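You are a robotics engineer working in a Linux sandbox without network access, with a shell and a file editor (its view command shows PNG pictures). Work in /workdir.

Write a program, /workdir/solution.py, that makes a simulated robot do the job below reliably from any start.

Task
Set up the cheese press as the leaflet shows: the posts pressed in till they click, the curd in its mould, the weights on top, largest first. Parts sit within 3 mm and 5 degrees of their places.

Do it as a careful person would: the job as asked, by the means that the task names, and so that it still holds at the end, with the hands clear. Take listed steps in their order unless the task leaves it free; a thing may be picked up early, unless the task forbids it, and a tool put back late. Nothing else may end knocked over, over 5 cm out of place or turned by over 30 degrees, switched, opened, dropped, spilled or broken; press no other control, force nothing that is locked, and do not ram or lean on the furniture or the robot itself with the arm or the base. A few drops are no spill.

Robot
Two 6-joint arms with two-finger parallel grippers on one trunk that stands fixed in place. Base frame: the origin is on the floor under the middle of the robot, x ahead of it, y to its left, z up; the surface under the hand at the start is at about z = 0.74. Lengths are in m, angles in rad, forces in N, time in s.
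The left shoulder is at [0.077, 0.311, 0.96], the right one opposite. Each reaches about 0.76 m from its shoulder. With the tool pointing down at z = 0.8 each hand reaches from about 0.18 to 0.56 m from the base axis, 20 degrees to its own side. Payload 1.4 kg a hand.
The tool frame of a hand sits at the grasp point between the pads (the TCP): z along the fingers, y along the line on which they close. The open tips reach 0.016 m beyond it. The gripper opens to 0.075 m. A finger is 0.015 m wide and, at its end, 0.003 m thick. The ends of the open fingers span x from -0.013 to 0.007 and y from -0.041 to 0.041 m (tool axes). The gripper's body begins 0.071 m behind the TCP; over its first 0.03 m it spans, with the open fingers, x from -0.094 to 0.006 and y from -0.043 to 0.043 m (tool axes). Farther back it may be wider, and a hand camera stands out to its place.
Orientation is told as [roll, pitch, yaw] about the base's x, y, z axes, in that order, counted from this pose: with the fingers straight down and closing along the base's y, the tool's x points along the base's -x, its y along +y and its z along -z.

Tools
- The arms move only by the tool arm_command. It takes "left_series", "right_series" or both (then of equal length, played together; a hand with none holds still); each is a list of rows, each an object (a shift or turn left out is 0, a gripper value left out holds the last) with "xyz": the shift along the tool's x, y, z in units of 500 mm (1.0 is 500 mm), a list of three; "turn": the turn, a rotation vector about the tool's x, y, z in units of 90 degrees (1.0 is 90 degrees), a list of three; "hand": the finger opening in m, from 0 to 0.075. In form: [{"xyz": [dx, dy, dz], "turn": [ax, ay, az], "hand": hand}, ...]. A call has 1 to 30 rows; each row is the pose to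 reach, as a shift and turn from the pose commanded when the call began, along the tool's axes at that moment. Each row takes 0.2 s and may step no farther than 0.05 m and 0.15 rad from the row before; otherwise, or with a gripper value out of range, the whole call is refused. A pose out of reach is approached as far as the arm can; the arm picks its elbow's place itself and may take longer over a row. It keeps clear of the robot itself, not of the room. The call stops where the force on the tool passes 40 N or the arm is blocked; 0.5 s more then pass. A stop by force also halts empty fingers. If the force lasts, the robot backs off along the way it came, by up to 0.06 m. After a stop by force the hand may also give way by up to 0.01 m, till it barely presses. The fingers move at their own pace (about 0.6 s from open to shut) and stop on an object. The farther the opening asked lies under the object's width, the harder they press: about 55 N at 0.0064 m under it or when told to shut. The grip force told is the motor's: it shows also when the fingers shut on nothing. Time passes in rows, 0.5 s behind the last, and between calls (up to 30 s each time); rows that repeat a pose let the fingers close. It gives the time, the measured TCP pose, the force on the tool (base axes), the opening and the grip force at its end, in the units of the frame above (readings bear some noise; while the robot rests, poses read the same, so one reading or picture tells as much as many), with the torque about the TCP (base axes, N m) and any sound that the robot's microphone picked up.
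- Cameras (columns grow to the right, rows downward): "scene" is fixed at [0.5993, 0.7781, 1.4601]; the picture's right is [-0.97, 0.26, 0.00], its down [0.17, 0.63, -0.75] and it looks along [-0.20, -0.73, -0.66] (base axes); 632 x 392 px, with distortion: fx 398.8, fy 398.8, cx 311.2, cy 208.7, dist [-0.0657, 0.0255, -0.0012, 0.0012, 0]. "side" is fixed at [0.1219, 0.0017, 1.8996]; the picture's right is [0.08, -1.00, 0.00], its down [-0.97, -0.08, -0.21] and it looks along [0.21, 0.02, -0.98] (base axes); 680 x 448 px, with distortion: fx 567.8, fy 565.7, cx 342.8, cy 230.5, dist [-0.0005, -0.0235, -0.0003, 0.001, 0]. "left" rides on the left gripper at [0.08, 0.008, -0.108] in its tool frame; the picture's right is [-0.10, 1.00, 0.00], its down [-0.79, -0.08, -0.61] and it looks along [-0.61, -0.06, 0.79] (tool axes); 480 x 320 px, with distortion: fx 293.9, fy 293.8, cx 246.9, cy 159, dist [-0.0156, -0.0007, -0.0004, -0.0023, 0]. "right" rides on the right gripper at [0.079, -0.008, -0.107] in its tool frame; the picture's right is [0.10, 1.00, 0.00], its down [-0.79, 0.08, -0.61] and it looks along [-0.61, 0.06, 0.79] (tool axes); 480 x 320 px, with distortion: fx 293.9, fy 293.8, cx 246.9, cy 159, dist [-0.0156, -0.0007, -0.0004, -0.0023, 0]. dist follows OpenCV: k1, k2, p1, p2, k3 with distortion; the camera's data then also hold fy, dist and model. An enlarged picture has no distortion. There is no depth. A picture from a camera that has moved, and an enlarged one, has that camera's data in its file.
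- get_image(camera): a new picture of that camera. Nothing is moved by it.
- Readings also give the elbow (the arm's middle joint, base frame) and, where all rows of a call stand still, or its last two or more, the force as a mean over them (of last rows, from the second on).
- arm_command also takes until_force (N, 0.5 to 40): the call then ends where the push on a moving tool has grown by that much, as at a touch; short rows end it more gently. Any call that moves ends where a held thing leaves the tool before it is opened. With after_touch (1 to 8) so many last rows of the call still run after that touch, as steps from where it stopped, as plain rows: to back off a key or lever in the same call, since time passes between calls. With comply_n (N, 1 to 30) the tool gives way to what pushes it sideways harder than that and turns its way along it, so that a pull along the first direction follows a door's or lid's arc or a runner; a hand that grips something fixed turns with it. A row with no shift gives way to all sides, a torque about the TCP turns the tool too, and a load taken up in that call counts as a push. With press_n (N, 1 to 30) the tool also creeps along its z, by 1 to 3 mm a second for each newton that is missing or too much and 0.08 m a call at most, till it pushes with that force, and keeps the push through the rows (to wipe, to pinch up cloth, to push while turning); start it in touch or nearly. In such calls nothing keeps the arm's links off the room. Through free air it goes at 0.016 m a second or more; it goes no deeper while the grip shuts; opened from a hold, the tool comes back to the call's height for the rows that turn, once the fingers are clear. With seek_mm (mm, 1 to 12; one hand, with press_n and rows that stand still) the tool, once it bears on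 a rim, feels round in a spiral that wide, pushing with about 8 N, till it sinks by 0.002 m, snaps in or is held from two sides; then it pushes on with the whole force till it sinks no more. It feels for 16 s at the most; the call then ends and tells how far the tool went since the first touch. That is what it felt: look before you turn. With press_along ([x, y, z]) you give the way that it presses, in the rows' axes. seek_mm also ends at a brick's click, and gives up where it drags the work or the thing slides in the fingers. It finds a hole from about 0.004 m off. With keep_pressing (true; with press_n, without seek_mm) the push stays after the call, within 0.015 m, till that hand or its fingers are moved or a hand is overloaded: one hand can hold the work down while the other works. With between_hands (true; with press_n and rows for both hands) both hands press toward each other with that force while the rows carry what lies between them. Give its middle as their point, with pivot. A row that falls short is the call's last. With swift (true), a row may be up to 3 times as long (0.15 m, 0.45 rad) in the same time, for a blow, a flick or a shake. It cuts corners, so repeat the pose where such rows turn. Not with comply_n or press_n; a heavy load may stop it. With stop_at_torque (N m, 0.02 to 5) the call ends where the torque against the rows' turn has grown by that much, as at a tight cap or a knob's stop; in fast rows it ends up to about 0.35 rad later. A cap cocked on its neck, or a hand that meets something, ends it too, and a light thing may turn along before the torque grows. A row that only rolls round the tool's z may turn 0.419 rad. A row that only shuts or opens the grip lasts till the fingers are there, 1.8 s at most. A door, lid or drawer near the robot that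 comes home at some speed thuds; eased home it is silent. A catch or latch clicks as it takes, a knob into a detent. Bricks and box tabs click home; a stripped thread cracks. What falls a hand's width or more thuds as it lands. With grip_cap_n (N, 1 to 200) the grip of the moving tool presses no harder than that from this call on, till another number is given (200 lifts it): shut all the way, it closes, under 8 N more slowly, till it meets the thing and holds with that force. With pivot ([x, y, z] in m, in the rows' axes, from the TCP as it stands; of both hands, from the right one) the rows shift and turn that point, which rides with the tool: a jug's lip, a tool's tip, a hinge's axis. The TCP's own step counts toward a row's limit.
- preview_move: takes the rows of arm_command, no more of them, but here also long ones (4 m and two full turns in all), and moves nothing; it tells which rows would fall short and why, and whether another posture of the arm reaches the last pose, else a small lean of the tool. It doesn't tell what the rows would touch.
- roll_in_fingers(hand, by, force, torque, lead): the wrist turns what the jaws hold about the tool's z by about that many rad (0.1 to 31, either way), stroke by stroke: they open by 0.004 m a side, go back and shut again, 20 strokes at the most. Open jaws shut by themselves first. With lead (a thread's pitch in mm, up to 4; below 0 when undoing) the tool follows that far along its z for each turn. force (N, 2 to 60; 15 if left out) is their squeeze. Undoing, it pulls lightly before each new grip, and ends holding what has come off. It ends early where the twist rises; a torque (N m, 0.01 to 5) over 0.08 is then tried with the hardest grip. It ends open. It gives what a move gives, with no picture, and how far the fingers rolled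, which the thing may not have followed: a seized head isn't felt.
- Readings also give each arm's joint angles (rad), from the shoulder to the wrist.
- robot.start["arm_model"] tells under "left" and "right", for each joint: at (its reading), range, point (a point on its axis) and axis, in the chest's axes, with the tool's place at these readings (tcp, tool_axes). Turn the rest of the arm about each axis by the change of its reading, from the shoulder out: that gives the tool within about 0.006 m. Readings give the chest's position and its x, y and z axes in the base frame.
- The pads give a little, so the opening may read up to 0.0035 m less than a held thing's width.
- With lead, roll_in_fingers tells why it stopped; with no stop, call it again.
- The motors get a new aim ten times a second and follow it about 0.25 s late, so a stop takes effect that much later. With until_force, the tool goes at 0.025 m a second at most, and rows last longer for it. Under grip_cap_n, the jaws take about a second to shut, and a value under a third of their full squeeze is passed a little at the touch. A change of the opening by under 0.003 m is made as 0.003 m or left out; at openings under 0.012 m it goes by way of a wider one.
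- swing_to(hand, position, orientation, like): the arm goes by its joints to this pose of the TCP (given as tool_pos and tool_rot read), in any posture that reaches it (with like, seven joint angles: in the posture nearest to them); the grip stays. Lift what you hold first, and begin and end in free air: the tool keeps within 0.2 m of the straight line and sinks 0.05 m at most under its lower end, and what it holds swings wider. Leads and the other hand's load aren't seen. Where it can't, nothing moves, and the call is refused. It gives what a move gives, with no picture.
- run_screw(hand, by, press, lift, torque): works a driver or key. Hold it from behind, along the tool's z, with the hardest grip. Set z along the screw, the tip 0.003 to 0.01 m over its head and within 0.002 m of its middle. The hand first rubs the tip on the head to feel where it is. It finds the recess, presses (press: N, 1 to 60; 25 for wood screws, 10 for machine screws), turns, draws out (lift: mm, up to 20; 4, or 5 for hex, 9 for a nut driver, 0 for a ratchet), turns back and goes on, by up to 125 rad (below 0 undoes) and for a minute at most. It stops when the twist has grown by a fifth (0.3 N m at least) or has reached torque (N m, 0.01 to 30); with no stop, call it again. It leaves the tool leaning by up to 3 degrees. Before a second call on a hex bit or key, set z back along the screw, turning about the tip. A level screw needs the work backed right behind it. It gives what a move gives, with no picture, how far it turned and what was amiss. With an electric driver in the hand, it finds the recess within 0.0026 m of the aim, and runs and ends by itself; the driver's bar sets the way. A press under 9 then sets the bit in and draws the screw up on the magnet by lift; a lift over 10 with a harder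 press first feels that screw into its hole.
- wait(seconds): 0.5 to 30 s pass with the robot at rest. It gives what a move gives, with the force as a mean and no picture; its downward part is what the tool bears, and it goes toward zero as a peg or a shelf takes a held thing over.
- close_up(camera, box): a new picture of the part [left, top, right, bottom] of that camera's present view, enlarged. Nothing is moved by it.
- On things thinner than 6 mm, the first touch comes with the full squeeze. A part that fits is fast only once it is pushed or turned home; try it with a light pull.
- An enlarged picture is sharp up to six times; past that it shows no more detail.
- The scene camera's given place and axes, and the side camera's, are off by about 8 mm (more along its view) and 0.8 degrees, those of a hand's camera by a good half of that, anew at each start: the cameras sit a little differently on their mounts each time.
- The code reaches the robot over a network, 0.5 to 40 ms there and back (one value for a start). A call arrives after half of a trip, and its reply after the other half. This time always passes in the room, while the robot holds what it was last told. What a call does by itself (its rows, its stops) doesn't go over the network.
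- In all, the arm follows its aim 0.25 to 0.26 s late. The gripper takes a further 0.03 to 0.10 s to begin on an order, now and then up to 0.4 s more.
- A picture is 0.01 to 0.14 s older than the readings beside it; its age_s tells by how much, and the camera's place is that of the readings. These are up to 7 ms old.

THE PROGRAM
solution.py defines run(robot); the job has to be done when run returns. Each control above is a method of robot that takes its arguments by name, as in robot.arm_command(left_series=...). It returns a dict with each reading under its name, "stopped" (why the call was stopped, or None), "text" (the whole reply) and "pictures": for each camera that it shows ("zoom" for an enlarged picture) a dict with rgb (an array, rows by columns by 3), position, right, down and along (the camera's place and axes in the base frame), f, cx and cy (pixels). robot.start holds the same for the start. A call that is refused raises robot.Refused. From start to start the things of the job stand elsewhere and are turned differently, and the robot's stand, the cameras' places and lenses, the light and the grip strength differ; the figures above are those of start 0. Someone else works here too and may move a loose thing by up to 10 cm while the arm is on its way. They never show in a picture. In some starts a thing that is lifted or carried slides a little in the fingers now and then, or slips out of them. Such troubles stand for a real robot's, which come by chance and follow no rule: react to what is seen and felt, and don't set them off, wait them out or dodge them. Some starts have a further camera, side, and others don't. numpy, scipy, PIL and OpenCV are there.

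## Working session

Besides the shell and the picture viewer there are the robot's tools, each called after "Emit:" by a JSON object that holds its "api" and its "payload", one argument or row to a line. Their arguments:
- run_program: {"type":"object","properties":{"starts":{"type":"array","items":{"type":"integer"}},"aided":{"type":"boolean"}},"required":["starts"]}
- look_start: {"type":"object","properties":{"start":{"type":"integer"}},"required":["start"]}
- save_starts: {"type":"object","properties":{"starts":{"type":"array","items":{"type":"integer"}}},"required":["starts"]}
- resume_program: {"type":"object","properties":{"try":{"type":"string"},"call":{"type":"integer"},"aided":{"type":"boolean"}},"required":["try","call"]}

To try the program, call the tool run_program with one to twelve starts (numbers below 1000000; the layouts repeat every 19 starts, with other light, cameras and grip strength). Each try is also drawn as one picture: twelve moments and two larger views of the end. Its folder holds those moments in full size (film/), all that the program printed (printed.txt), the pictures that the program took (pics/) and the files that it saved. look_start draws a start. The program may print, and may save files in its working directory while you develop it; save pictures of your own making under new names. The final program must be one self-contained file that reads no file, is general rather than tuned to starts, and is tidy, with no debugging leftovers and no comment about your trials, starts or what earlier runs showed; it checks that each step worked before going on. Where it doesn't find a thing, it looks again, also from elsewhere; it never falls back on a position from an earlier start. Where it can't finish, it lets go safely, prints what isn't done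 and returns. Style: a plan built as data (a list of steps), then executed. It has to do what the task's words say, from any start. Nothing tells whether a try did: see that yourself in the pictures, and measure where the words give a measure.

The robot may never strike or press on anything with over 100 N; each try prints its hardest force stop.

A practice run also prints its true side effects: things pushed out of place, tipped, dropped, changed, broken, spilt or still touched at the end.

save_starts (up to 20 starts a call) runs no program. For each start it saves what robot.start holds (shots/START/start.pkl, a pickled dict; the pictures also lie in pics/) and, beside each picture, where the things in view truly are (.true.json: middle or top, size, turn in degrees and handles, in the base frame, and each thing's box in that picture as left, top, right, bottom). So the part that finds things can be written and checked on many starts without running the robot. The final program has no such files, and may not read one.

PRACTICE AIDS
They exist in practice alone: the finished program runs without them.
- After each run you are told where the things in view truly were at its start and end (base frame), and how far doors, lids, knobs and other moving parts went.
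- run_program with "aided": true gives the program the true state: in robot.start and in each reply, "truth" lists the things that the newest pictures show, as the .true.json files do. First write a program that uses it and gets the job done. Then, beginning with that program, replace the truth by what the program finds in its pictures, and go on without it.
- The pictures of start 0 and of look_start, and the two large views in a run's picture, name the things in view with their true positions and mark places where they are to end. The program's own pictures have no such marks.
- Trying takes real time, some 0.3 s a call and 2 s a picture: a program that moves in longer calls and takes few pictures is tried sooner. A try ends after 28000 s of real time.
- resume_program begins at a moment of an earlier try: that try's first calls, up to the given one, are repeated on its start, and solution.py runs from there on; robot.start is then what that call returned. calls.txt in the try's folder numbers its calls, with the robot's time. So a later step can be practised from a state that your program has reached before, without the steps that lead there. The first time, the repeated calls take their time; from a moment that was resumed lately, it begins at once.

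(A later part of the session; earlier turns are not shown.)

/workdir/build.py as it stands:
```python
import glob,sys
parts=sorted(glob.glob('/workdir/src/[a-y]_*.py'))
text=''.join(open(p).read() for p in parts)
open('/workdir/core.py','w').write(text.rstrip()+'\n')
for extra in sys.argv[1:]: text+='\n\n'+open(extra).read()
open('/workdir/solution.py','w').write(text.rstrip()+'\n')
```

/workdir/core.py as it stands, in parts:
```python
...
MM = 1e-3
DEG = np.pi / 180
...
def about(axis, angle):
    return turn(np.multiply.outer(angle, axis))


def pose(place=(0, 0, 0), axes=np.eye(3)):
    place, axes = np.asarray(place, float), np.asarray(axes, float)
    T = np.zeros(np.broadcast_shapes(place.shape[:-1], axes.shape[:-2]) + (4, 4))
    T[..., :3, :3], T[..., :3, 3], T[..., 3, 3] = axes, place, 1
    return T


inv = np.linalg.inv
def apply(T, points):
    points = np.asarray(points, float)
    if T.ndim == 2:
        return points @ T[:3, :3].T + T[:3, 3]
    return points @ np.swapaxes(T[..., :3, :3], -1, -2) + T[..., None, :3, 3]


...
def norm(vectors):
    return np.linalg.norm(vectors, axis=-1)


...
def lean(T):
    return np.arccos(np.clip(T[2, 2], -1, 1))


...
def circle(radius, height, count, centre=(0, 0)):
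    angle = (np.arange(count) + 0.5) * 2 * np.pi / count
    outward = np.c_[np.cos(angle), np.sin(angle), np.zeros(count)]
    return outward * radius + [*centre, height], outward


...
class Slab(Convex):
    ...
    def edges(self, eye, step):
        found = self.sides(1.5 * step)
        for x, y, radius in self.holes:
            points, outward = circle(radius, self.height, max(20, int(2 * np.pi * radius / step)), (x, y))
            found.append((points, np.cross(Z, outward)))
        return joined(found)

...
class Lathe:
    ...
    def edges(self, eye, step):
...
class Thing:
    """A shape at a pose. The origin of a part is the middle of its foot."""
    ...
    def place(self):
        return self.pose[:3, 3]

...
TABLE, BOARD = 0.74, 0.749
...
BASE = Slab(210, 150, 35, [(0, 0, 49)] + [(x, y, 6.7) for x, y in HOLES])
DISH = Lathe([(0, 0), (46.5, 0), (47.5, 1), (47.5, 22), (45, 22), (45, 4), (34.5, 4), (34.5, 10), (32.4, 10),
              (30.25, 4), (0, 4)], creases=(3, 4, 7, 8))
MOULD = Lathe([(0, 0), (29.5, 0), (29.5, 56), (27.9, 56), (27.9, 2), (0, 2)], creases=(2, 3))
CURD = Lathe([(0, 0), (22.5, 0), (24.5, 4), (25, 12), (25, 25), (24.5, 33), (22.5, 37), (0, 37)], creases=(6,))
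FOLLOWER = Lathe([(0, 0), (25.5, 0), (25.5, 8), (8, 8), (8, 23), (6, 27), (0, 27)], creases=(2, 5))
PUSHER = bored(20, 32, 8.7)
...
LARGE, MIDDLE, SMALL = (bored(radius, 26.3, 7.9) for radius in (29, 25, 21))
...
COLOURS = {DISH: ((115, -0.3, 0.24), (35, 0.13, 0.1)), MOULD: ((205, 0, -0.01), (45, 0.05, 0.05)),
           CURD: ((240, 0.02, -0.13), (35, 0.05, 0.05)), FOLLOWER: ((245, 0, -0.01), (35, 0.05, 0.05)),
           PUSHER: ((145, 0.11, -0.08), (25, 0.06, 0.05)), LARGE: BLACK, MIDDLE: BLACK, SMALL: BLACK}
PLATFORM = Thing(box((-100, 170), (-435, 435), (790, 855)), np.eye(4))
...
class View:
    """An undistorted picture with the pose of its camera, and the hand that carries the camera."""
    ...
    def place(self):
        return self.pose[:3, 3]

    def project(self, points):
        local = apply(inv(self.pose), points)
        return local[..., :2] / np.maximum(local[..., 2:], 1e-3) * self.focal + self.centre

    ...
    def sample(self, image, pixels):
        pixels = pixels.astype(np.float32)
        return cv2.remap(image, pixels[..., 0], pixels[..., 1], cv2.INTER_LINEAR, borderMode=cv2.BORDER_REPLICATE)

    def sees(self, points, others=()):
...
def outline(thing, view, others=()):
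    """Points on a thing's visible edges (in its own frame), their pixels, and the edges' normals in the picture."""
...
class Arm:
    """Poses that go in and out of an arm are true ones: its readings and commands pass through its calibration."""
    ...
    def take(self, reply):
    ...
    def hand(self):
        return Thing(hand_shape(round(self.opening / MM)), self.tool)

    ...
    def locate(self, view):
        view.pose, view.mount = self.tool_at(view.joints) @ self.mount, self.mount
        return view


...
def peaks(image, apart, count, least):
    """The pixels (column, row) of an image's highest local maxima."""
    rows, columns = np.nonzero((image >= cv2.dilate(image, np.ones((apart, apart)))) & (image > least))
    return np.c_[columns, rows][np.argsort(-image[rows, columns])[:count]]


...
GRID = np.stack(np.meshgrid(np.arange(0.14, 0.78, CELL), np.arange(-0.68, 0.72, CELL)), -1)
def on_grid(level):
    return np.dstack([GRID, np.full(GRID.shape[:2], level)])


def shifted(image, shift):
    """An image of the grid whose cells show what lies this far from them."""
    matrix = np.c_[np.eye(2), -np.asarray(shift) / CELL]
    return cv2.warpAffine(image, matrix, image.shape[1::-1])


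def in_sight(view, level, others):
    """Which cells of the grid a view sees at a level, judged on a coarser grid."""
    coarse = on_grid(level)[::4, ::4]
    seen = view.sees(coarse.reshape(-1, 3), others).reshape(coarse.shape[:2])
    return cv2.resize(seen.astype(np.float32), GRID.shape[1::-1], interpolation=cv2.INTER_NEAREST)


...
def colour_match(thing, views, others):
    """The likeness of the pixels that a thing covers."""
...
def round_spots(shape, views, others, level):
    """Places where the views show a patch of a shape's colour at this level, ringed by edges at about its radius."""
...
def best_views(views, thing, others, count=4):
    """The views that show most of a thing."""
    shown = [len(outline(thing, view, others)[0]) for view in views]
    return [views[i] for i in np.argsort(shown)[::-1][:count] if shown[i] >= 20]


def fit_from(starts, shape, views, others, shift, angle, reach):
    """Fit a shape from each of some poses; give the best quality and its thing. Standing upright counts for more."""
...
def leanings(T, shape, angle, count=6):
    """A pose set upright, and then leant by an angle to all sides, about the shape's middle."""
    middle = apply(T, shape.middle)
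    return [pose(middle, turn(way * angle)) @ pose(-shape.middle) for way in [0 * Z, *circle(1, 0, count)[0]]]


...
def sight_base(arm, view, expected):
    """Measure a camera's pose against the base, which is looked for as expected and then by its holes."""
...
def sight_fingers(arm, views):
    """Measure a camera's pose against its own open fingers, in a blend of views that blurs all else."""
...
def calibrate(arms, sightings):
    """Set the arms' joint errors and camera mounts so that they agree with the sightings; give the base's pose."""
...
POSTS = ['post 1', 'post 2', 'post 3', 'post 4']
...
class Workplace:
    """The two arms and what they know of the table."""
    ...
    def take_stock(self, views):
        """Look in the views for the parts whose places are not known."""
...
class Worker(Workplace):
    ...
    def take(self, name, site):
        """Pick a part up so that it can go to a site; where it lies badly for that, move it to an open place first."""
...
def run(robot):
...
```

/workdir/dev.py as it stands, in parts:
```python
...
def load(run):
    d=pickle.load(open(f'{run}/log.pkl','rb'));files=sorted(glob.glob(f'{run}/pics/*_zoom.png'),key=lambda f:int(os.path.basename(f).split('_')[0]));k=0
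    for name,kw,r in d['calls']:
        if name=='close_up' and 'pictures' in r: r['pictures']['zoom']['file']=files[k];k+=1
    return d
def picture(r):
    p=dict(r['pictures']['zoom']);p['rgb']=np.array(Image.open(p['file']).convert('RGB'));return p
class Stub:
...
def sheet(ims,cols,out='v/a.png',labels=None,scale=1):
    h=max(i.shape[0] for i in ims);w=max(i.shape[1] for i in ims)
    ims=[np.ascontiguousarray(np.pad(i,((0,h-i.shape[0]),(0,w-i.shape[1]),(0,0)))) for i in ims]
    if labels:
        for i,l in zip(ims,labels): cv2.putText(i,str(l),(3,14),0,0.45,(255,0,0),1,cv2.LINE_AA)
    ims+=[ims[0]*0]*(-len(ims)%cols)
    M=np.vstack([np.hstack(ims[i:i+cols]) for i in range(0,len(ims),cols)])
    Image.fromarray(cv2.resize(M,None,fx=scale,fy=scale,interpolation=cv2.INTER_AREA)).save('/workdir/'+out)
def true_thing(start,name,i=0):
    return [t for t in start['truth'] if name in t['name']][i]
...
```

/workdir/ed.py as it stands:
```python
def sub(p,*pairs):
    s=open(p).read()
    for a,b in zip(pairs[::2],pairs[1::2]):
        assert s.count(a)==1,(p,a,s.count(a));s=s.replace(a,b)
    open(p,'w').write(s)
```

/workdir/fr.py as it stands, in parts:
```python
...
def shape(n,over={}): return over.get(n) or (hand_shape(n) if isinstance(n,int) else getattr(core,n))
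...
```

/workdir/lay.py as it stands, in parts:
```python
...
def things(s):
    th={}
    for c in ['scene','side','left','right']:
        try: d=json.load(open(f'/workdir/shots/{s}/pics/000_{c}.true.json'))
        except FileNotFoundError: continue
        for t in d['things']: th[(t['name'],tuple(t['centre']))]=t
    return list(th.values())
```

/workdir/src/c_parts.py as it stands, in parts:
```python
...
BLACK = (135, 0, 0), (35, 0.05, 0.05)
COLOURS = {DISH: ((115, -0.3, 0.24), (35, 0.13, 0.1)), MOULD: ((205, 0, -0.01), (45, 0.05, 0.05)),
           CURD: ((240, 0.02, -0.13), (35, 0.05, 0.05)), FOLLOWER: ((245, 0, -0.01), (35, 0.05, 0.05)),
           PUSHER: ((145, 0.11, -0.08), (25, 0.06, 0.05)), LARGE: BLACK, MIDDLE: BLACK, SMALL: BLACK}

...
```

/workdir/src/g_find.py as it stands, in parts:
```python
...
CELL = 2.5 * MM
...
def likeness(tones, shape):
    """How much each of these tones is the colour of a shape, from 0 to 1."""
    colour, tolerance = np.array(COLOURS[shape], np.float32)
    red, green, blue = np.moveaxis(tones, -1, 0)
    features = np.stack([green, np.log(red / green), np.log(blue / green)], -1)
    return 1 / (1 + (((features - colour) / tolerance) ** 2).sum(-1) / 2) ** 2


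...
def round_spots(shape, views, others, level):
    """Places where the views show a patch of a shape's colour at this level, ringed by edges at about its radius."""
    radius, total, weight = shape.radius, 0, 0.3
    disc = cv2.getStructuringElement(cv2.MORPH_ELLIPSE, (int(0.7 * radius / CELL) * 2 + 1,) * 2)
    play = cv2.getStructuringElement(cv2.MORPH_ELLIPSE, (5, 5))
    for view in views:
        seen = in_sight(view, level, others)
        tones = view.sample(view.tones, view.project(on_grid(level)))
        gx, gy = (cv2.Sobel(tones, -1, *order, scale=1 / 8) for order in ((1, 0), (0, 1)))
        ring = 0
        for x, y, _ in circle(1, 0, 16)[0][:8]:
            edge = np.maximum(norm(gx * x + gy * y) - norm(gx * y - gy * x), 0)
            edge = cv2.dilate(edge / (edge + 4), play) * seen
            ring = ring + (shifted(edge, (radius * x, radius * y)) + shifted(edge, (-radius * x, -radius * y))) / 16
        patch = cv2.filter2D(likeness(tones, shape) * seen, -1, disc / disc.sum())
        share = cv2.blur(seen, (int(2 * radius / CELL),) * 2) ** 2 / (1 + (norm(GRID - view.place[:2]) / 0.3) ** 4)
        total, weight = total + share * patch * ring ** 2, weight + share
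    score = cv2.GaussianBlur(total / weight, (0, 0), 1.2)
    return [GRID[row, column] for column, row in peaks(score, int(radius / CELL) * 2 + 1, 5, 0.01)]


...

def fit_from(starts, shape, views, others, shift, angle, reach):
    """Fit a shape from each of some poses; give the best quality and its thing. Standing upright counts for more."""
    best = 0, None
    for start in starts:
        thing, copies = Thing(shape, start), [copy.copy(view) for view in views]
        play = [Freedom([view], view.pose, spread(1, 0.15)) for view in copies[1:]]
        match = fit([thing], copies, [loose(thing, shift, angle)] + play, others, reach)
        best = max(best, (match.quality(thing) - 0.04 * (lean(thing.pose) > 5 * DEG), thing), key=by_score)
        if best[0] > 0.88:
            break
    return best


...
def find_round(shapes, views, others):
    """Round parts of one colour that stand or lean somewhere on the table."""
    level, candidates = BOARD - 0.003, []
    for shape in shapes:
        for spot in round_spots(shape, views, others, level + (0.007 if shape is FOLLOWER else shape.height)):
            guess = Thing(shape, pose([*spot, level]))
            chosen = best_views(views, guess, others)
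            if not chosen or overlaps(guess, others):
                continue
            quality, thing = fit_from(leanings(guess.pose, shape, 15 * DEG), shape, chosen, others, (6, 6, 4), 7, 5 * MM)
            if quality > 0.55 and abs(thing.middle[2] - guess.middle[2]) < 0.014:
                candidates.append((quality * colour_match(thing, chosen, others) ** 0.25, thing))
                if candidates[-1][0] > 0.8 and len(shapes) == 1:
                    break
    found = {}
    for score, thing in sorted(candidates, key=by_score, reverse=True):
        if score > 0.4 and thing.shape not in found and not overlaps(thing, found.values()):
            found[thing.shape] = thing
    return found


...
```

```bash
cd /workdir && cat > stock.py <<'EOF'
"""cache the calibrated survey views of runs: stock.py RUNNO... ; load with survey_of(run)"""
import sys,multiprocessing as mp,time
from dev import *
def all_views(d):
    arms={s:Arm(Stub(d['start']),s) for s in('left','right')};out=[]
    for i,(name,kw,r) in enumerate(d['calls'],1):
        if name=='close_up':
            a=arms[kw['camera']];out.append((i,a,kw['box'],r,a.joints,a.hand.shape))
        elif 'left_tool_pos' in r:
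            for a in arms.values(): a.take(r)
            if any('hand' in row for k in('left_series','right_series') for row in kw.get(k,[])): break
    return arms,out
def make_view(a,r,j,h):
    v=View(picture(r));v.joints,v.hand=j,h;return a.locate(v)
def one(run):
    f=f'{run}/cal2.pkl'
    if os.path.exists(f) or not os.path.exists(f'{run}/log.pkl'): return run
    d=load(run);arms,V=all_views(d);A=list(arms.values());S=[];base=None;seen=[]
    for i,a,box,r,j,h in V:
        if box!=[0,0,480,320]: break
        v=make_view(a,r,j,h);seen.append((a,v))
        if base is None or len(outline(Thing(BASE,base),v,[PLATFORM])[0])>60:
            s=sight_base(a,v,base)
            if s: S.append(s);base=calibrate(A,S)
    if base is None: return run+' no base'
    for a in A: S+=filter(None,[sight_fingers(a,[v for w,v in seen if w is a])])
    base=calibrate(A,S)
    pickle.dump(({k:(a.errors,a.mount,a.stand) for k,a in arms.items()},base,len(seen)),open(f,'wb'));return f'{run} {len(seen)} {len(S)}'
def survey_of(run,count=24):
    d=load(run);arms,V=all_views(d);A,base,n=pickle.load(open(f'{run}/cal2.pkl','rb'))
    for k,a in arms.items(): a.errors,a.mount,a.stand=A[k]
    views=[make_view(a,r,j,h) for i,a,box,r,j,h in V[:min(n,count)]]
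    b=true_thing(d['start'],'base');yaw=np.arctan2(base[1,0],base[0,0]);yaw+=np.radians((b['yaw']-np.degrees(yaw)+90)%180-90)
    toworld=base@inv(pose([*b['centre'][:2],TABLE],about(Z,yaw)))
    return d,arms,views,base,toworld
if __name__=='__main__':
    with mp.Pool(2) as P:
        for l in P.imap(one,sorted(sum([glob.glob('runs/%s_*'%r) for r in sys.argv[1:]],[]))): print(l,end='; ',flush=True)
EOF
python build.py devlog.py; time OMP_NUM_THREADS=1 python stock.py 008 010 011 017 020
```

```text
runs/008_start38 40 28; runs/008_start40 38 28; runs/008_start42 38 25; runs/008_start48 39 27; runs/010_start40 no base; runs/010_start41 no base; runs/011_start57 38 26; runs/011_start59 38 28; runs/011_start60 38 24; runs/011_start61 39 26; runs/011_start62 39 28; runs/011_start63 40 29; runs/017_start77 36 18; runs/017_start79 38 25; runs/017_start82 40 28; runs/017_start83 39 31; runs/017_start85 36 20; runs/017_start86 39 27; runs/017_start87 63 37; runs/017_start90 29 15; runs/017_start91 39 25; runs/017_start92 39 22; runs/017_start93 38 24; runs/017_start94 39 31; runs/020_start91 39 26; runs/020_start93 38 24; runs/020_start94 38 30; 
real	1m9.434s
user	2m12.357s
sys	0m1.168s
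```

```bash
cd /workdir && cat > tfind.py <<'EOF'
from stock import *
import core
KEY={'the dish':'dish','the mould':'mould','the curd':'curd','the follower':'follower','the pusher':'pusher','the plate':'plate','the large weight':'large','the middle weight':'middle','the small weight':'small'}
def one(run):
    d,arms,views,base,W=survey_of(run);P=Workplace.__new__(Workplace);P.things={'the base':Thing(BASE,base)};t=time.process_time()
    P.take_stock(views);t=time.process_time()-t;o=[]
    for name in list(KEY)+POSTS:
        if name not in P.things: o.append(name+' MISSING');continue
        cs=[(apply(W,t['centre']),t['tilt']) for t in d['start']['truth'] if KEY.get(name,'press post') in t['name']]
        if not cs: continue
        th=P.things[name];mid=th.middle if name!='the plate' else apply(th.pose,Z*0.05)
        e,tilt=min([(norm(c-mid)*1e3,tilt) for c,tilt in cs])
        if e>6 or abs(lean(th.pose)/DEG-tilt)>5: o.append('%s off %.0f lean %.0f/%.0f'%(name,e,lean(th.pose)/DEG,tilt))
    return '%s t %.0f %s'%(run[5:],t,o)
if __name__=='__main__':
    R=sorted(os.path.dirname(f) for r in sys.argv[1:] for f in glob.glob('runs/%s*/cal2.pkl'%r))
    with mp.Pool(2) as P:
        for l in P.imap(one,R): print(l,flush=True)
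EOF
time OMP_NUM_THREADS=1 python tfind.py 0
```

```text
008_start38 t 37 []
008_start40 t 37 ['post 4 off 6 lean 2/0']
008_start42 t 41 ['the curd off 7 lean 3/0']
008_start48 t 39 ['the curd off 7 lean 1/0']
011_start57 t 40 ['the pusher MISSING']
011_start59 t 39 []
011_start60 t 36 []
011_start61 t 41 []
011_start62 t 40 ['the curd off 8 lean 2/0']
011_start63 t 42 []
017_start77 t 41 []
017_start79 t 39 []
017_start82 t 39 []
017_start83 t 39 ['the curd off 8 lean 3/0']
017_start85 t 38 ['the curd off 10 lean 2/0', 'the pusher MISSING']
017_start86 t 37 ['the curd off 6 lean 2/0']
017_start87 t 38 ['the curd off 8 lean 1/0']
017_start90 t 34 []
017_start91 t 39 ['the curd off 10 lean 2/0']
017_start92 t 41 ['the dish off 7 lean 2/0', 'the follower off 8 lean 2/0', 'the pusher MISSING', 'post 4 off 6 lean 1/0']
017_start93 t 36 []
017_start94 t 38 []
020_start91 t 35 ['the curd off 9 lean 3/0']
020_start93 t 33 []
020_start94 t 33 ['the curd off 6 lean 2/0']
real	8m15.749s
user	15m52.767s
sys	0m2.239s
```

```bash
cd /workdir && cat > t19.py <<'EOF'
from stock import *
ims=[];L=[]
for run in ['runs/011_start57','runs/017_start85','runs/017_start92']:
    d,arms,views,base,W=survey_of(run);t=true_thing(d['start'],'pusher');c=apply(W,t['centre']);print(run,t['centre'],t['tilt'],t['foot_top_z'])
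    th=Thing(PUSHER,pose(c-Z*0.016));k=0
    for i,v in enumerate(views):
        if len(outline(th,v,[PLATFORM])[0])>10 and k<6:
            p=v.project(c).astype(int);h=45;im=np.pad(v.rgb,((h,h),(h,h),(0,0)))[p[1]:p[1]+2*h,p[0]:p[0]+2*h];ims.append(cv2.resize(im,None,fx=2,fy=2));k+=1
            pts=apply(th.pose,circle(0.015,0.032,16)[0]);tn=np.median(v.sample(v.tones,v.project(pts)[None])[0],0);print('  ',i,tn[1].round(),np.log(tn[[0,2]]/tn[1]));L.append(f'{run[-2:]} {i}')
    while k<6: ims.append(ims[-1]*0);L.append('');k+=1
sheet(ims,6,labels=L)
EOF
OMP_NUM_THREADS=1 python t19.py
```

```text
runs/011_start57 [0.42, 0.32, 0.765] 0 [0.749, 0.781]
   0 137.0 [ 0.13 -0.12]
   2 139.0 [ 0.13 -0.12]
   3 142.0 [ 0.14 -0.13]Traceback (most recent call last):
  File "/workdir/t19.py", line 8, in <module>
    p=v.project(c).astype(int);h=45;im=np.pad(v.rgb,((h,h),(h,h),(0,0)))[p[1]:p[1]+2*h,p[0]:p[0]+2*h];ims.append(cv2.resize(im,None,fx=2,fy=2));k+=1
                                                                                                                 ~~~~~~~~~~^^^^^^^^^^^^^^^^^^^
cv2.error: OpenCV(4.12.0) /io/opencv/modules/imgproc/src/resize.cpp:4208: error: (-215:Assertion failed) !ssize.empty() in function 'resize'
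```

View /workdir/v/a.png

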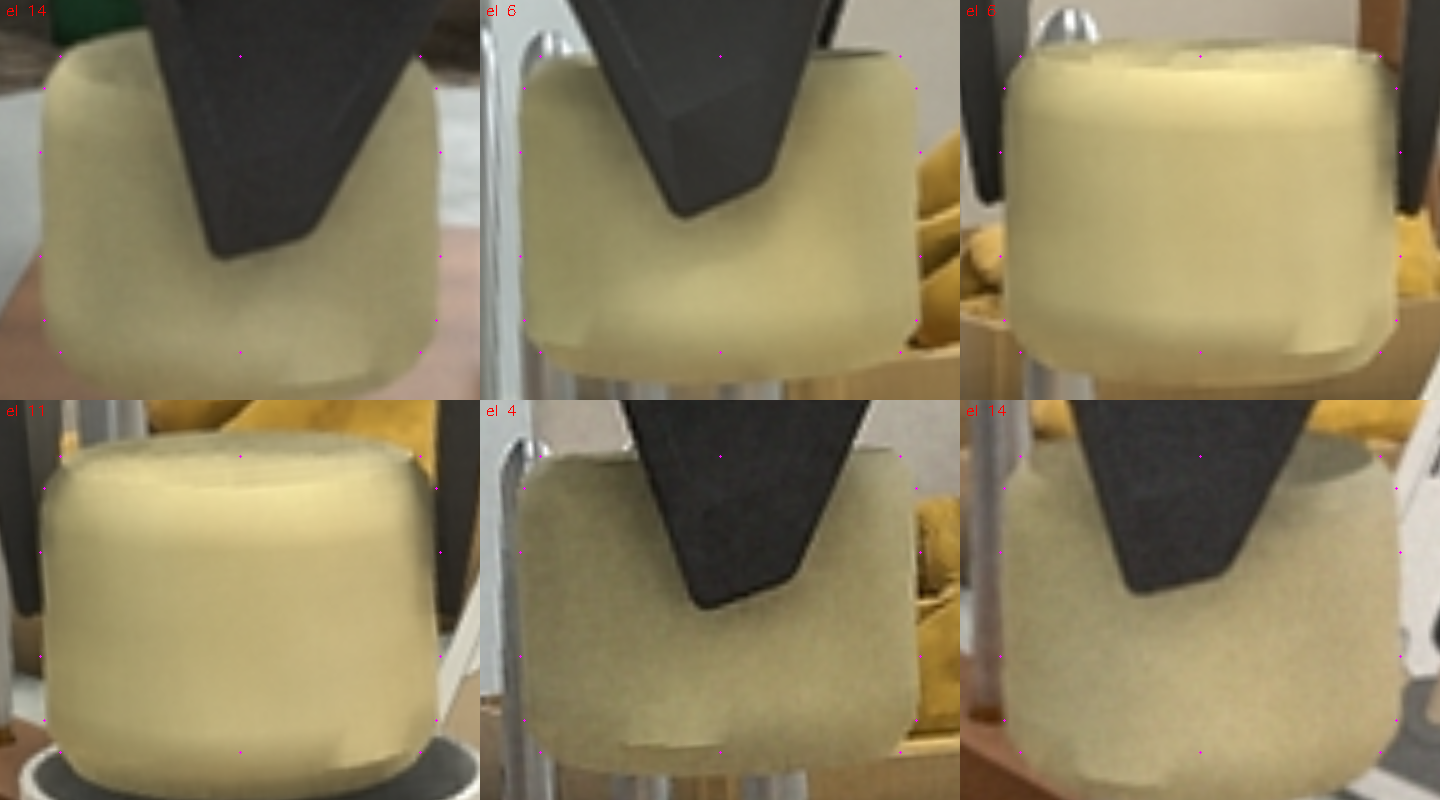

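```bash
cd /workdir && sed -i 's/if len(outline(th,v,\[PLATFORM\])\[0\])>10 and k<6:/if v.sees(c[None],[PLATFORM])[0] and k<6:/' t19.py && OMP_NUM_THREADS=1 python t19.py
```

```text
runs/011_start57 [0.42, 0.32, 0.765] 0 [0.749, 0.781]
   0 137.0 [ 0.13 -0.12]
   2 139.0 [ 0.13 -0.12]
   7 145.0 [ 0.15 -0.15]
   8 146.0 [ 0.15 -0.13]
   10 139.0 [ 0.15 -0.15]
   11 145.0 [ 0.15 -0.15]
runs/017_start85 [0.197, 0.381, 0.761] 15 [0.739, 0.782]
   1 150.0 [ 0.1 -0.1]
   10 137.0 [ 0.1 -0.1]
   11 137.0 [ 0.12 -0.13]
runs/017_start92 [0.198, 0.417, 0.761] 16 [0.739, 0.782]
   1 134.0 [ 0.12 -0.12]
   10 127.0 [ 0.11 -0.1 ]
   11 126.0 [ 0.13 -0.13]
```

View /workdir/v/a.png

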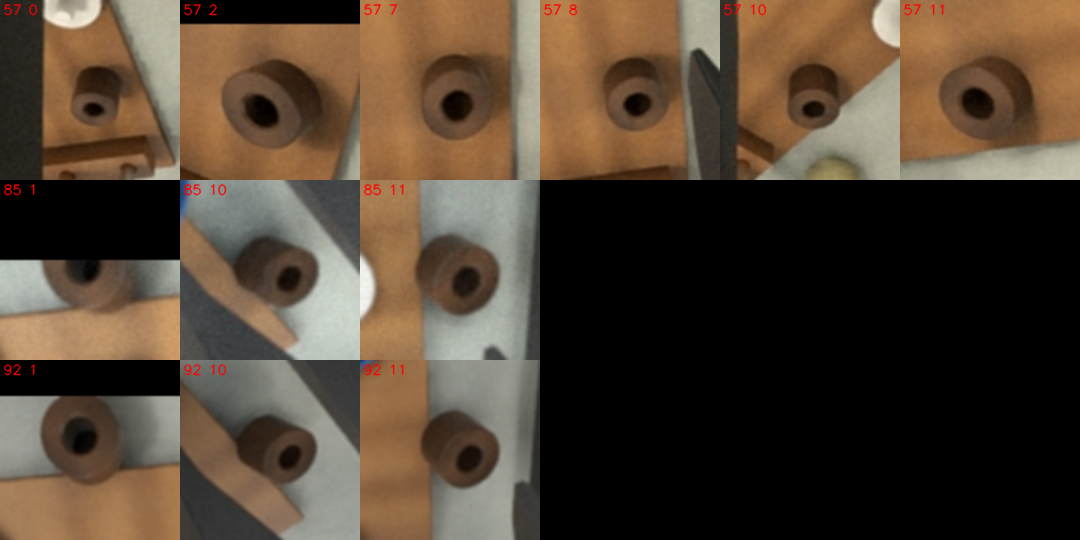

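```bash
cd /workdir && cat > t20.py <<'EOF'
from stock import *
for run in ['runs/011_start57','runs/017_start85','runs/017_start92']:
    d,arms,views,base,W=survey_of(run);t=true_thing(d['start'],'pusher');c=apply(W,t['centre']);print(run,c*1e3)
    others=[PLATFORM,Thing(BASE,base)];shape=PUSHER;level=BOARD-0.003
    for spot in round_spots(shape,views,others,level+shape.height)+[c[:2]]:
        guess=Thing(shape,pose([*spot,level]));chosen=best_views(views,guess,others)
        q,th=fit_from(leanings(guess.pose,shape,15*DEG),shape,chosen,others,(6,6,4),7,5*MM)
        print('  ',spot*1e3,len(chosen),'q %.2f'%q,th.middle*1e3,'lean %.0f'%(lean(th.pose)/DEG),'c %.2f'%colour_match(th,chosen,others))
EOF
OMP_NUM_THREADS=1 python t20.py
```

```text
runs/011_start57 [409.65 317.32 765.  ]
   [225.  562.5] 3 q 0.53 [227.79 564.96 757.16] lean 5 c 0.32
   [175.  542.5] 3 q 0.48 [173.77 541.5  764.38] lean 18 c 0.31
   [372.5 565. ] 3 q 0.47 [369.71 560.55 760.33] lean 19 c 0.29
   [ 267.5 -642.5] 4 q 0.38 [ 269.99 -641.32  760.95] lean 15 c 0.26
   [285. 565.] 4 q 0.43 [286.51 573.32 759.61] lean 24 c 0.30
   [409.65 317.32] 4 q 0.94 [415.34 319.64 766.61] lean 1 c 0.20
runs/017_start85 [196.78 383.46 761.  ]
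   [200.  372.5] 3 q 0.35 [196.98 376.67 762.12] lean 35 c 0.28
   [ 197.5 -620. ] 2 q 0.55 [ 196.57 -621.58  758.28] lean 7 c 0.25
   [ 172.5 -537.5] 2 q 0.51 [ 171.46 -538.21  761.67] lean 21 c 0.28
   [457.5 437.5] 4 q 0.35 [459.18 431.94 761.96] lean 38 c 0.06
   [ 490.  -537.5] 4 q 0.43 [ 493.76 -543.37  758.28] lean 22 c 0.21
   [196.78 383.46] 3 q 0.83 [195.07 384.12 762.71] lean 14 c 0.46
runs/017_start92 [193.55 420.63 761.  ]
   [ 275. -505.] 3 q 0.53 [ 275.53 -505.02  761.22] lean 5 c 0.32
   [ 480. -525.] 4 q 0.47 [ 483.34 -529.32  759.75] lean 19 c 0.31
   [ 192.5 -610. ] 2 q 0.50 [ 193.75 -610.16  759.9 ] lean 18 c 0.32
   [ 430.  -507.5] 4 q 0.47 [ 429.03 -508.54  763.11] lean 17 c 0.26
   [ 482.5 -587.5] 4 q 0.43 [ 483.11 -585.98  762.24] lean 5 c 0.24
   [193.55 420.63] 4 q 0.87 [187.85 418.1  762.82] lean 15 c 0.33
```

```bash
cd /workdir && cat > t21.py <<'EOF'
from stock import *
KEY={'dish':DISH,'mould':MOULD,'curd':CURD,'follower':FOLLOWER,'pusher':PUSHER,'large':LARGE,'middle':MIDDLE,'small':SMALL}
def one(run):
    d,arms,views,base,W=survey_of(run);out={}
    for k,shape in KEY.items():
        t=true_thing(d['start'],k);c=apply(W,t['centre']);g=Thing(shape,pose(c-shape.middle));oth=[PLATFORM,Thing(BASE,base)]
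        ch=best_views(views,g,oth)
        if not ch: continue
        q,th=fit_from(leanings(g.pose,shape,15*DEG)[:7 if t['tilt'] else 1],shape,ch,oth,(6,6,4),7,5*MM)
        pts=apply(th.pose,shape.skin*[0.6,0.6,0.7]+Z*0.15*shape.height)
        if shape is FOLLOWER: pts=apply(th.pose,circle(0.017,0.005,24)[0])
        top=apply(th.pose,circle(0.65*shape.radius,0.007 if shape is FOLLOWER else shape.height,24)[0])
        F=[]
        for P in(pts,top):
            tn=np.concatenate([v.sample(v.tones,v.project(P)[None])[0][v.sees(P,oth)] for v in ch]);F.append(np.c_[tn[:,1],np.log(tn[:,0]/tn[:,1]),np.log(tn[:,2]/tn[:,1])])
        out[k]=(q,colour_match(th,ch,oth),*F,th.pose)
    return run,out
if __name__=='__main__':
    R=sorted(os.path.dirname(f) for f in glob.glob('runs/*/cal2.pkl'))
    with mp.Pool(2) as P: res=dict(P.map(one,R))
    pickle.dump(res,open('colours.pkl','wb'))
    for k in KEY:
        o=[r[k] for r in res.values() if k in r]
        print(k,COLOURS[KEY[k]],'q',np.percentile([x[0] for x in o],[0,10,50]),'c',np.percentile([x[1] for x in o],[0,10,50]))
        for j in(2,3):
            A=np.vstack([x[j] for x in o]);print('    ',*np.percentile(A,[10,50,90],axis=0).T)
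EOF
time OMP_NUM_THREADS=1 python t21.py
```

```text
dish ((115, -0.3, 0.24), (35, 0.13, 0.1)) q [0.71 0.74 0.77] c [0.1  0.16 0.37]
     [123.7  145.94 175.38] [-0.31 -0.23 -0.09] [0.13 0.21 0.25]
     [102.45 139.25 171.41] [-0.36 -0.24 -0.1 ] [0.14 0.21 0.26]
mould ((205, 0, -0.01), (45, 0.05, 0.05)) q [0.81 0.87 0.91] c [0.19 0.29 0.5 ]
     [134.98 180.87 217.66] [-0.01  0.01  0.03] [-0.05 -0.03 -0.01]
     [140.32 189.57 216.06] [-0.01  0.    0.02] [-0.05 -0.03 -0.  ]
curd ((240, 0.02, -0.13), (35, 0.05, 0.05)) q [0.76 0.79 0.86] c [0.18 0.5  0.66]
     [188.83 229.28 254.89] [0.   0.03 0.05] [-0.17 -0.14 -0.11]
     [220.85 240.53 258.42] [0.   0.02 0.04] [-0.15 -0.13 -0.09]
follower ((245, 0, -0.01), (35, 0.05, 0.05)) q [0.55 0.58 0.74] c [0.24 0.75 0.85]
     [223.53 244.04 258.98] [-0.01  0.    0.01] [-0.03 -0.01  0.  ]
     [223.57 244.   258.9 ] [-0.01  0.    0.01] [-0.03 -0.01  0.  ]
pusher ((145, 0.11, -0.08), (25, 0.06, 0.05)) q [0.83 0.88 0.93] c [0.14 0.21 0.42]
     [ 88.53 132.04 154.62] [0.1  0.13 0.2 ] [-0.21 -0.11 -0.07]
     [133.3  146.88 163.05] [0.09 0.12 0.14] [-0.13 -0.1  -0.06]
large ((135, 0, 0), (35, 0.05, 0.05)) q [0.87 0.89 0.95] c [0.45 0.62 0.82]
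     [104.43 134.4  147.28] [-0.02  0.    0.03] [-0.03 -0.    0.02]
     [117.36 139.01 148.05] [-0.02 -0.    0.02] [-0.02 -0.    0.02]
middle ((135, 0, 0), (35, 0.05, 0.05)) q [0.83 0.85 0.91] c [0.41 0.54 0.79]
     [ 99.22 131.87 148.93] [-0.02 -0.    0.03] [-0.03 -0.    0.02]
     [116.48 139.22 152.79] [-0.02 -0.    0.02] [-0.02 -0.    0.02]
small ((135, 0, 0), (35, 0.05, 0.05)) q [0.87 0.93 0.95] c [0.37 0.53 0.77]
     [ 87.41 125.19 145.22] [-0.02  0.    0.04] [-0.04 -0.    0.02]
     [118.49 137.26 149.28] [-0.02  0.    0.02] [-0.02 -0.    0.02]
real	0m14.254s
user	0m27.496s
sys	0m0.233s
```

```bash
cd /workdir && grep -h -A3 'Put the follower' runs/017_*/notes.txt | grep spot | cut -c1-60 | tr '\n' ';'; python - <<'EOF'
from ed import sub
sub('src/c_parts.py','''COLOURS = {DISH: ((115, -0.3, 0.24), (35, 0.13, 0.1)), MOULD: ((205, 0, -0.01), (45, 0.05, 0.05)),
           CURD: ((240, 0.02, -0.13), (35, 0.05, 0.05)), FOLLOWER: ((245, 0, -0.01), (35, 0.05, 0.05)),
           PUSHER: ((145, 0.11, -0.08), (25, 0.06, 0.05)), LARGE: BLACK, MIDDLE: BLACK, SMALL: BLACK}''',
'''COLOURS = {DISH: ((138, -0.23, 0.2), (40, 0.12, 0.08)), MOULD: ((192, 0, -0.025), (50, 0.05, 0.05)),
           CURD: ((235, 0.025, -0.135), (40, 0.05, 0.05)), FOLLOWER: ((245, 0, -0.01), (35, 0.05, 0.05)),
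           PUSHER: ((138, 0.125, -0.11), (30, 0.05, 0.06)), LARGE: BLACK, MIDDLE: BLACK, SMALL: BLACK}''')
sub('src/g_find.py','''    """Places where the views show a patch of a shape's colour at this level, ringed by edges at about its radius."""
    radius, total, weight = shape.radius, 0, 0.3
    disc = cv2.getStructuringElement(cv2.MORPH_ELLIPSE, (int(0.7 * radius / CELL) * 2 + 1,) * 2)
    play = cv2.getStructuringElement(cv2.MORPH_ELLIPSE, (5, 5))
''','''    """Places where the views show a lone patch of a shape's colour at this level, with edges at about its radius."""
    radius, total, weight = shape.radius, 0, 0.3
    cells = np.arange(-int(2.3 * radius / CELL), int(2.3 * radius / CELL) + 1) * CELL / radius
    away = np.hypot(cells, cells[:, None])
    disc, halo = (mask / mask.sum() for mask in (away < 0.75, (away > 1.4) & (away < 2.3)))
    play = cv2.getStructuringElement(cv2.MORPH_ELLIPSE, (5, 5))
''','''        patch = cv2.filter2D(likeness(tones, shape) * seen, -1, disc / disc.sum())
''','''        alike = likeness(tones, shape) * seen
        around = cv2.filter2D(alike, -1, halo) / (cv2.filter2D(seen, -1, halo) + 0.01)
        patch = np.maximum(cv2.filter2D(alike, -1, disc) - 0.7 * around, 0)
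''','* 2 + 1, 5, 0.01)]','* 2 + 1, 6, 0.005)]',
'''            quality, thing = fit_from(leanings(guess.pose, shape, 15 * DEG), shape, chosen, others, (6, 6, 4), 7, 5 * MM)
            if quality > 0.55 and abs''','''            starts = leanings(guess.pose, shape, 15 * DEG) + leanings(guess.pose, shape, 0, 0)[1:]
            quality, thing = fit_from(starts, shape, chosen, others, (6, 6, 4), 7, 7 * MM)
            if quality > telling(shape) and abs''',
'''def fit_from(''','''def telling(shape):
    """The quality of a fit that shows a part to be there. The white follower has faint edges."""
    return 0.5 if shape is FOLLOWER else 0.62


def fit_from(''')
sub('src/g_find.py'," + leanings(guess.pose, shape, 0, 0)[1:]","")
EOF
python build.py devlog.py; cat > t20.py <<'EOF'
from stock import *
KEY={'dish':DISH,'mould':MOULD,'curd':CURD,'follower':FOLLOWER,'pusher':PUSHER,'large':LARGE,'middle':MIDDLE,'small':SMALL}
C=pickle.load(open('colours.pkl','rb'))
def one(run):
    d,arms,views,base,W=survey_of(run);others=[PLATFORM,Thing(BASE,base)];level=BOARD-0.003;o=[]
    for k,shape in KEY.items():
        if k not in C[run]: continue
        c=apply(C[run][k][-1],shape.middle);S=round_spots(shape,views,others,level+(0.007 if shape is FOLLOWER else shape.height))
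        e=[norm(s-c[:2])*1e3 for s in S]
        if not e or np.argmin(e)>(2 if k in('large','middle','small') else 0) or min(e)>8: o.append('%s rank %d e %.0f'%(k,np.argmin(e+[999]),min(e+[999])))
    return run[5:],o
if __name__=='__main__':
    with mp.Pool(2) as P:
        for l in P.imap(one,list(C)): print(*l,flush=True)
EOF
time OMP_NUM_THREADS=1 python t20.py
```

```text
#251 spot q 0.87 c 0.76 [1.4 1.6 1.7] lean 0.7 z 751.7;#254 spot q 0.88 c 0.77 [-1.2  0.1  0.3] lean 0.7 z 752.0;#237 spot q 0.77 c 0.91 [-0.5  1.2  0.1] lean 0.8 z 751.5;#240 spot q 0.82 c 0.89 [ 0.8 -1.6 -0.9] lean 0.7 z 750.6;#233 spot q 0.82 c 0.75 [0.6 1.6 0.9] lean 1.0 z 751.1;#236 spot q 0.89 c 0.77 [ 0.4  1.3 -2.5] lean 0.9 z 748.6;#212 spot q 0.87 c 0.89 [-0.2  1.3  2.2] lean 0.8 z 750.6;#215 spot q 0.87 c 0.89 [ 0.3 -0.9 -0.8] lean 0.6 z 749.7;#264 spot q 0.81 c 0.91 [-0.4  0.9  0.9] lean 0.5 z 752.2;#267 spot q 0.82 c 0.91 [ 0.  -1.7 -0.7] lean 0.5 z 751.4;#195 spot q 0.84 c 0.98 [-1.6  0.1  3.7] lean 0.9 z 751.8;#198 spot q 0.90 c 0.98 [ 1.7 -0.7 -2. ] lean 0.7 z 749.8;#198 spot q 0.70 c 0.93 [-0.1  2.2  0.9] lean 1.0 z 751.4;#201 spot q 0.77 c 0.94 [-0.5 -0.3  0.4] lean 1.1 z 751.8;#201 spot q 0.77 c 0.82 [2.  2.2 1.6] lean 0.7 z 751.8;#204 spot q 0.82 c 0.83 [-0.4 -0.4 -0.2] lean 0.8 z 751.5;#214 spot q 0.82 c 0.92 [0.  1.  2.1] lean 0.4 z 751.6;#217 spot q 0.87 c 0.95 [ 0.2 -1.1 -0.5] lean 0.4 z 751.2;008_start38 ['pusher rank 0 e 10']
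008_start40 ['mould rank 3 e 102', 'pusher rank 0 e 29']
008_start42 []
008_start48 []
011_start57 []
011_start59 ['pusher rank 0 e 11']
011_start60 ['pusher rank 3 e 22']
011_start61 ['mould rank 0 e 9']
011_start62 []
011_start63 ['pusher rank 0 e 33']
017_start77 []
017_start79 ['pusher rank 3 e 8']
017_start82 []
017_start83 []
017_start85 ['middle rank 2 e 16']
017_start86 ['small rank 3 e 1']
017_start87 ['dish rank 0 e 11', 'curd rank 0 e 9']
017_start90 ['curd rank 0 e 10', 'middle rank 3 e 2']
017_start91 []
017_start92 []
017_start93 ['curd rank 0 e 10']
017_start94 []
020_start91 []
020_start93 ['curd rank 0 e 12']
020_start94 []
real	4m57.517s
user	8m3.364s
sys	1m27.261s
```

```bash
cd /workdir && cat > t20.py <<'EOF'
from stock import *
cv2.setNumThreads(1)
KEY={'dish':DISH,'mould':MOULD,'curd':CURD,'follower':FOLLOWER,'pusher':PUSHER,'middle':MIDDLE}
C=pickle.load(open('colours.pkl','rb'))
VAR=list(itertools.product((0,1),(0,1,2),(2,3,4)))
def spots(shape,views,others,level):
    radius,total,weight=shape.radius,{v:0 for v in VAR},0.3
    cells=np.arange(-int(2.3*radius/CELL),int(2.3*radius/CELL)+1)*CELL/radius;away=np.hypot(cells,cells[:,None])
    disc,ann,halo=(m/m.sum() for m in(away<0.75,(away>0.45)&(away<0.85),(away>1.4)&(away<2.3)))
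    play=cv2.getStructuringElement(cv2.MORPH_ELLIPSE,(5,5))
    for view in views:
        seen=in_sight(view,level,others);tones=view.sample(view.tones,view.project(on_grid(level)))
        gx,gy=(cv2.Sobel(tones,-1,*order,scale=1/8) for order in((1,0),(0,1)));ring=0
        for x,y,_ in circle(1,0,16)[0][:8].astype(np.float32):
            edge=np.maximum(norm(gx*x+gy*y)-norm(gx*y-gy*x),0);edge=cv2.dilate(edge/(edge+4),play)*seen
            ring=ring+(shifted(edge,(radius*x,radius*y))+shifted(edge,(-radius*x,-radius*y)))/16
        alike=likeness(tones,shape)*seen;around=np.maximum(cv2.filter2D(alike,-1,halo),0)/(np.maximum(cv2.filter2D(seen,-1,halo),0)+0.01)
        P=[np.maximum(cv2.filter2D(alike,-1,k),0) for k in(disc,ann)]
        share=(cv2.blur(seen,(int(2*radius/CELL),)*2)**2/(1+(norm(GRID-view.place[:2])/0.3)**4)).astype(np.float32);weight=weight+share
        for v in VAR: p=P[v[0]];total[v]=total[v]+share*p*(p/(p+around+1e-3))**v[1]*ring**v[2]
    return {v:cv2.GaussianBlur(total[v]/weight,(0,0),1.2) for v in VAR}
def one(run):
    d,arms,views,base,W=survey_of(run);others=[PLATFORM,Thing(BASE,base)];level=BOARD-0.003;o={}
    for k,shape in KEY.items():
        if k not in C[run]: continue
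        c=apply(C[run][k][-1],shape.middle)
        for v,s in spots(shape,views,others,level+(0.007 if shape is FOLLOWER else shape.height)).items():
            pk=peaks(s,int(shape.radius/CELL)*2+1,12,0);e=np.array([norm(GRID[r,cc]-c[:2])*1e3 for cc,r in pk]);sc=np.array([s[r,cc] for cc,r in pk]);i=e.argmin()
            o[k,v]=(i,e[i],sc[i],sc[i]/np.delete(sc,i).max()) if e[i]<17 else(99,e[i],0,0)
    return run[5:],o
if __name__=='__main__':
    with mp.Pool(2) as P: R=dict(P.map(one,list(C)))
    pickle.dump(R,open('spots.pkl','wb'))
    for v in VAR:
        print(v,*['%s %s %.2f |'%(k[:4],sorted(int(o[k,v][0]) for o in R.values() if (k,v) in o)[-3:],np.percentile([o[k,v][3] for o in R.values() if (k,v) in o],10)) for k in KEY])
EOF
time OMP_NUM_THREADS=1 python t20.py
```

```text
(0, 0, 2) dish [0, 0, 0] 46.85 | moul [0, 2, 99] 1.17 | curd [0, 0, 0] 2.57 | foll [0, 0, 0] 2.25 | push [2, 2, 99] 0.90 | midd [1, 2, 3] 0.88 |
(0, 0, 3) dish [0, 0, 0] 56.10 | moul [0, 2, 6] 1.38 | curd [0, 0, 0] 3.09 | foll [0, 0, 0] 3.57 | push [1, 2, 99] 1.03 | midd [1, 2, 3] 0.91 |
(0, 0, 4) dish [0, 0, 0] 59.00 | moul [0, 1, 2] 1.59 | curd [0, 0, 0] 3.28 | foll [0, 0, 0] 4.98 | push [1, 1, 99] 1.06 | midd [1, 2, 3] 0.94 |
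(0, 1, 2) dish [0, 0, 0] 61.89 | moul [0, 0, 99] 1.40 | curd [0, 0, 0] 3.43 | foll [0, 0, 0] 2.77 | push [3, 99, 99] 0.67 | midd [2, 2, 3] 0.85 |
(0, 1, 3) dish [0, 0, 0] 85.71 | moul [0, 0, 99] 1.55 | curd [0, 0, 0] 4.32 | foll [0, 0, 0] 3.98 | push [2, 99, 99] 0.87 | midd [2, 2, 3] 0.88 |
(0, 1, 4) dish [0, 0, 0] 113.73 | moul [0, 0, 3] 1.67 | curd [0, 0, 0] 4.46 | foll [0, 0, 0] 5.14 | push [2, 99, 99] 0.93 | midd [1, 2, 3] 0.92 |
(0, 2, 2) dish [0, 0, 0] 81.04 | moul [0, 0, 99] 1.35 | curd [0, 0, 0] 4.15 | foll [0, 0, 1] 2.92 | push [99, 99, 99] 0.15 | midd [2, 2, 3] 0.81 |
(0, 2, 3) dish [0, 0, 0] 116.33 | moul [0, 0, 99] 1.46 | curd [0, 0, 0] 5.40 | foll [0, 0, 0] 4.05 | push [3, 99, 99] 0.63 | midd [2, 2, 3] 0.85 |
(0, 2, 4) dish [0, 0, 0] 156.57 | moul [0, 0, 5] 1.44 | curd [0, 0, 0] 5.73 | foll [0, 0, 0] 5.32 | push [3, 99, 99] 0.80 | midd [2, 2, 3] 0.89 |
(1, 0, 2) dish [0, 0, 0] 51.22 | moul [0, 2, 99] 1.38 | curd [0, 0, 0] 2.66 | foll [0, 0, 0] 2.45 | push [0, 1, 99] 1.30 | midd [1, 1, 2] 0.92 |
(1, 0, 3) dish [0, 0, 0] 60.41 | moul [0, 2, 6] 1.58 | curd [0, 0, 0] 3.11 | foll [0, 0, 0] 3.92 | push [0, 1, 99] 1.35 | midd [1, 1, 2] 0.96 |
(1, 0, 4) dish [0, 0, 0] 61.29 | moul [0, 0, 0] 1.77 | curd [0, 0, 0] 3.37 | foll [0, 0, 0] 5.31 | push [0, 0, 1] 1.41 | midd [0, 1, 2] 1.01 |
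(1, 1, 2) dish [0, 0, 0] 70.77 | moul [0, 0, 99] 1.68 | curd [0, 0, 0] 3.60 | foll [0, 0, 0] 3.11 | push [2, 2, 99] 1.30 | midd [1, 1, 2] 0.87 |
(1, 1, 3) dish [0, 0, 0] 101.13 | moul [0, 0, 7] 1.85 | curd [0, 0, 0] 4.38 | foll [0, 0, 0] 4.47 | push [1, 1, 99] 1.39 | midd [1, 1, 2] 0.93 |
(1, 1, 4) dish [0, 0, 0] 123.72 | moul [0, 0, 1] 1.99 | curd [0, 0, 0] 4.76 | foll [0, 0, 0] 5.73 | push [1, 1, 99] 1.39 | midd [1, 1, 2] 0.99 |
(1, 2, 2) dish [0, 0, 0] 99.52 | moul [0, 0, 99] 1.59 | curd [0, 0, 0] 4.41 | foll [0, 0, 0] 3.35 | push [3, 99, 99] 1.18 | midd [1, 1, 2] 0.81 |
(1, 2, 3) dish [0, 0, 0] 140.77 | moul [0, 0, 7] 1.64 | curd [0, 0, 0] 6.07 | foll [0, 0, 0] 4.55 | push [2, 99, 99] 1.24 | midd [1, 1, 2] 0.87 |
(1, 2, 4) dish [0, 0, 0] 192.13 | moul [0, 0, 3] 1.77 | curd [0, 0, 0] 6.41 | foll [0, 0, 0] 5.90 | push [1, 99, 99] 1.29 | midd [1, 1, 2] 0.93 |
real	3m29.949s
user	6m31.268s
sys	0m2.652s
```

```bash
cd /workdir && python - <<'EOF'
from ed import sub
sub('src/g_find.py','''    """Places where the views show a lone patch of a shape's colour at this level, with edges at about its radius."""
    radius, total, weight = shape.radius, 0, 0.3
    cells = np.arange(-int(2.3 * radius / CELL), int(2.3 * radius / CELL) + 1) * CELL / radius
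    away = np.hypot(cells, cells[:, None])
    disc, halo = (mask / mask.sum() for mask in (away < 0.75, (away > 1.4) & (away < 2.3)))
''','''    """Places where the views show a band of a shape's colour at this level, ringed by edges at about its radius."""
    radius, total, weight = shape.radius, 0, 0.3
    cells = np.arange(-int(radius / CELL), int(radius / CELL) + 1) * CELL / radius
    band = np.abs(np.hypot(cells, cells[:, None]) - 0.65) < 0.2
''','''        alike = likeness(tones, shape) * seen
        around = cv2.filter2D(alike, -1, halo) / (cv2.filter2D(seen, -1, halo) + 0.01)
        patch = np.maximum(cv2.filter2D(alike, -1, disc) - 0.7 * around, 0)
''','''        patch = cv2.filter2D(likeness(tones, shape) * seen, -1, band / band.sum())
''','share * patch * ring ** 2','share * patch * ring ** 4','6, 0.005)]','6, 0.0005)]',
'for x, y, _ in circle(1, 0, 16)[0][:8]:','for x, y, _ in circle(1, 0, 16)[0][:8].tolist():')
EOF
python build.py devlog.py; sed -i 's/if e>6 or/if e>11 or/; s/^import core/import core;cv2.setNumThreads(1)/' tfind.py;  time OMP_NUM_THREADS=1 python tfind.py 0 | tr '\n' ';'
```

```text
Still running in the background as job /tmp/bash_jobs.1000/b3c85bd9e404 (pid 5952).
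```

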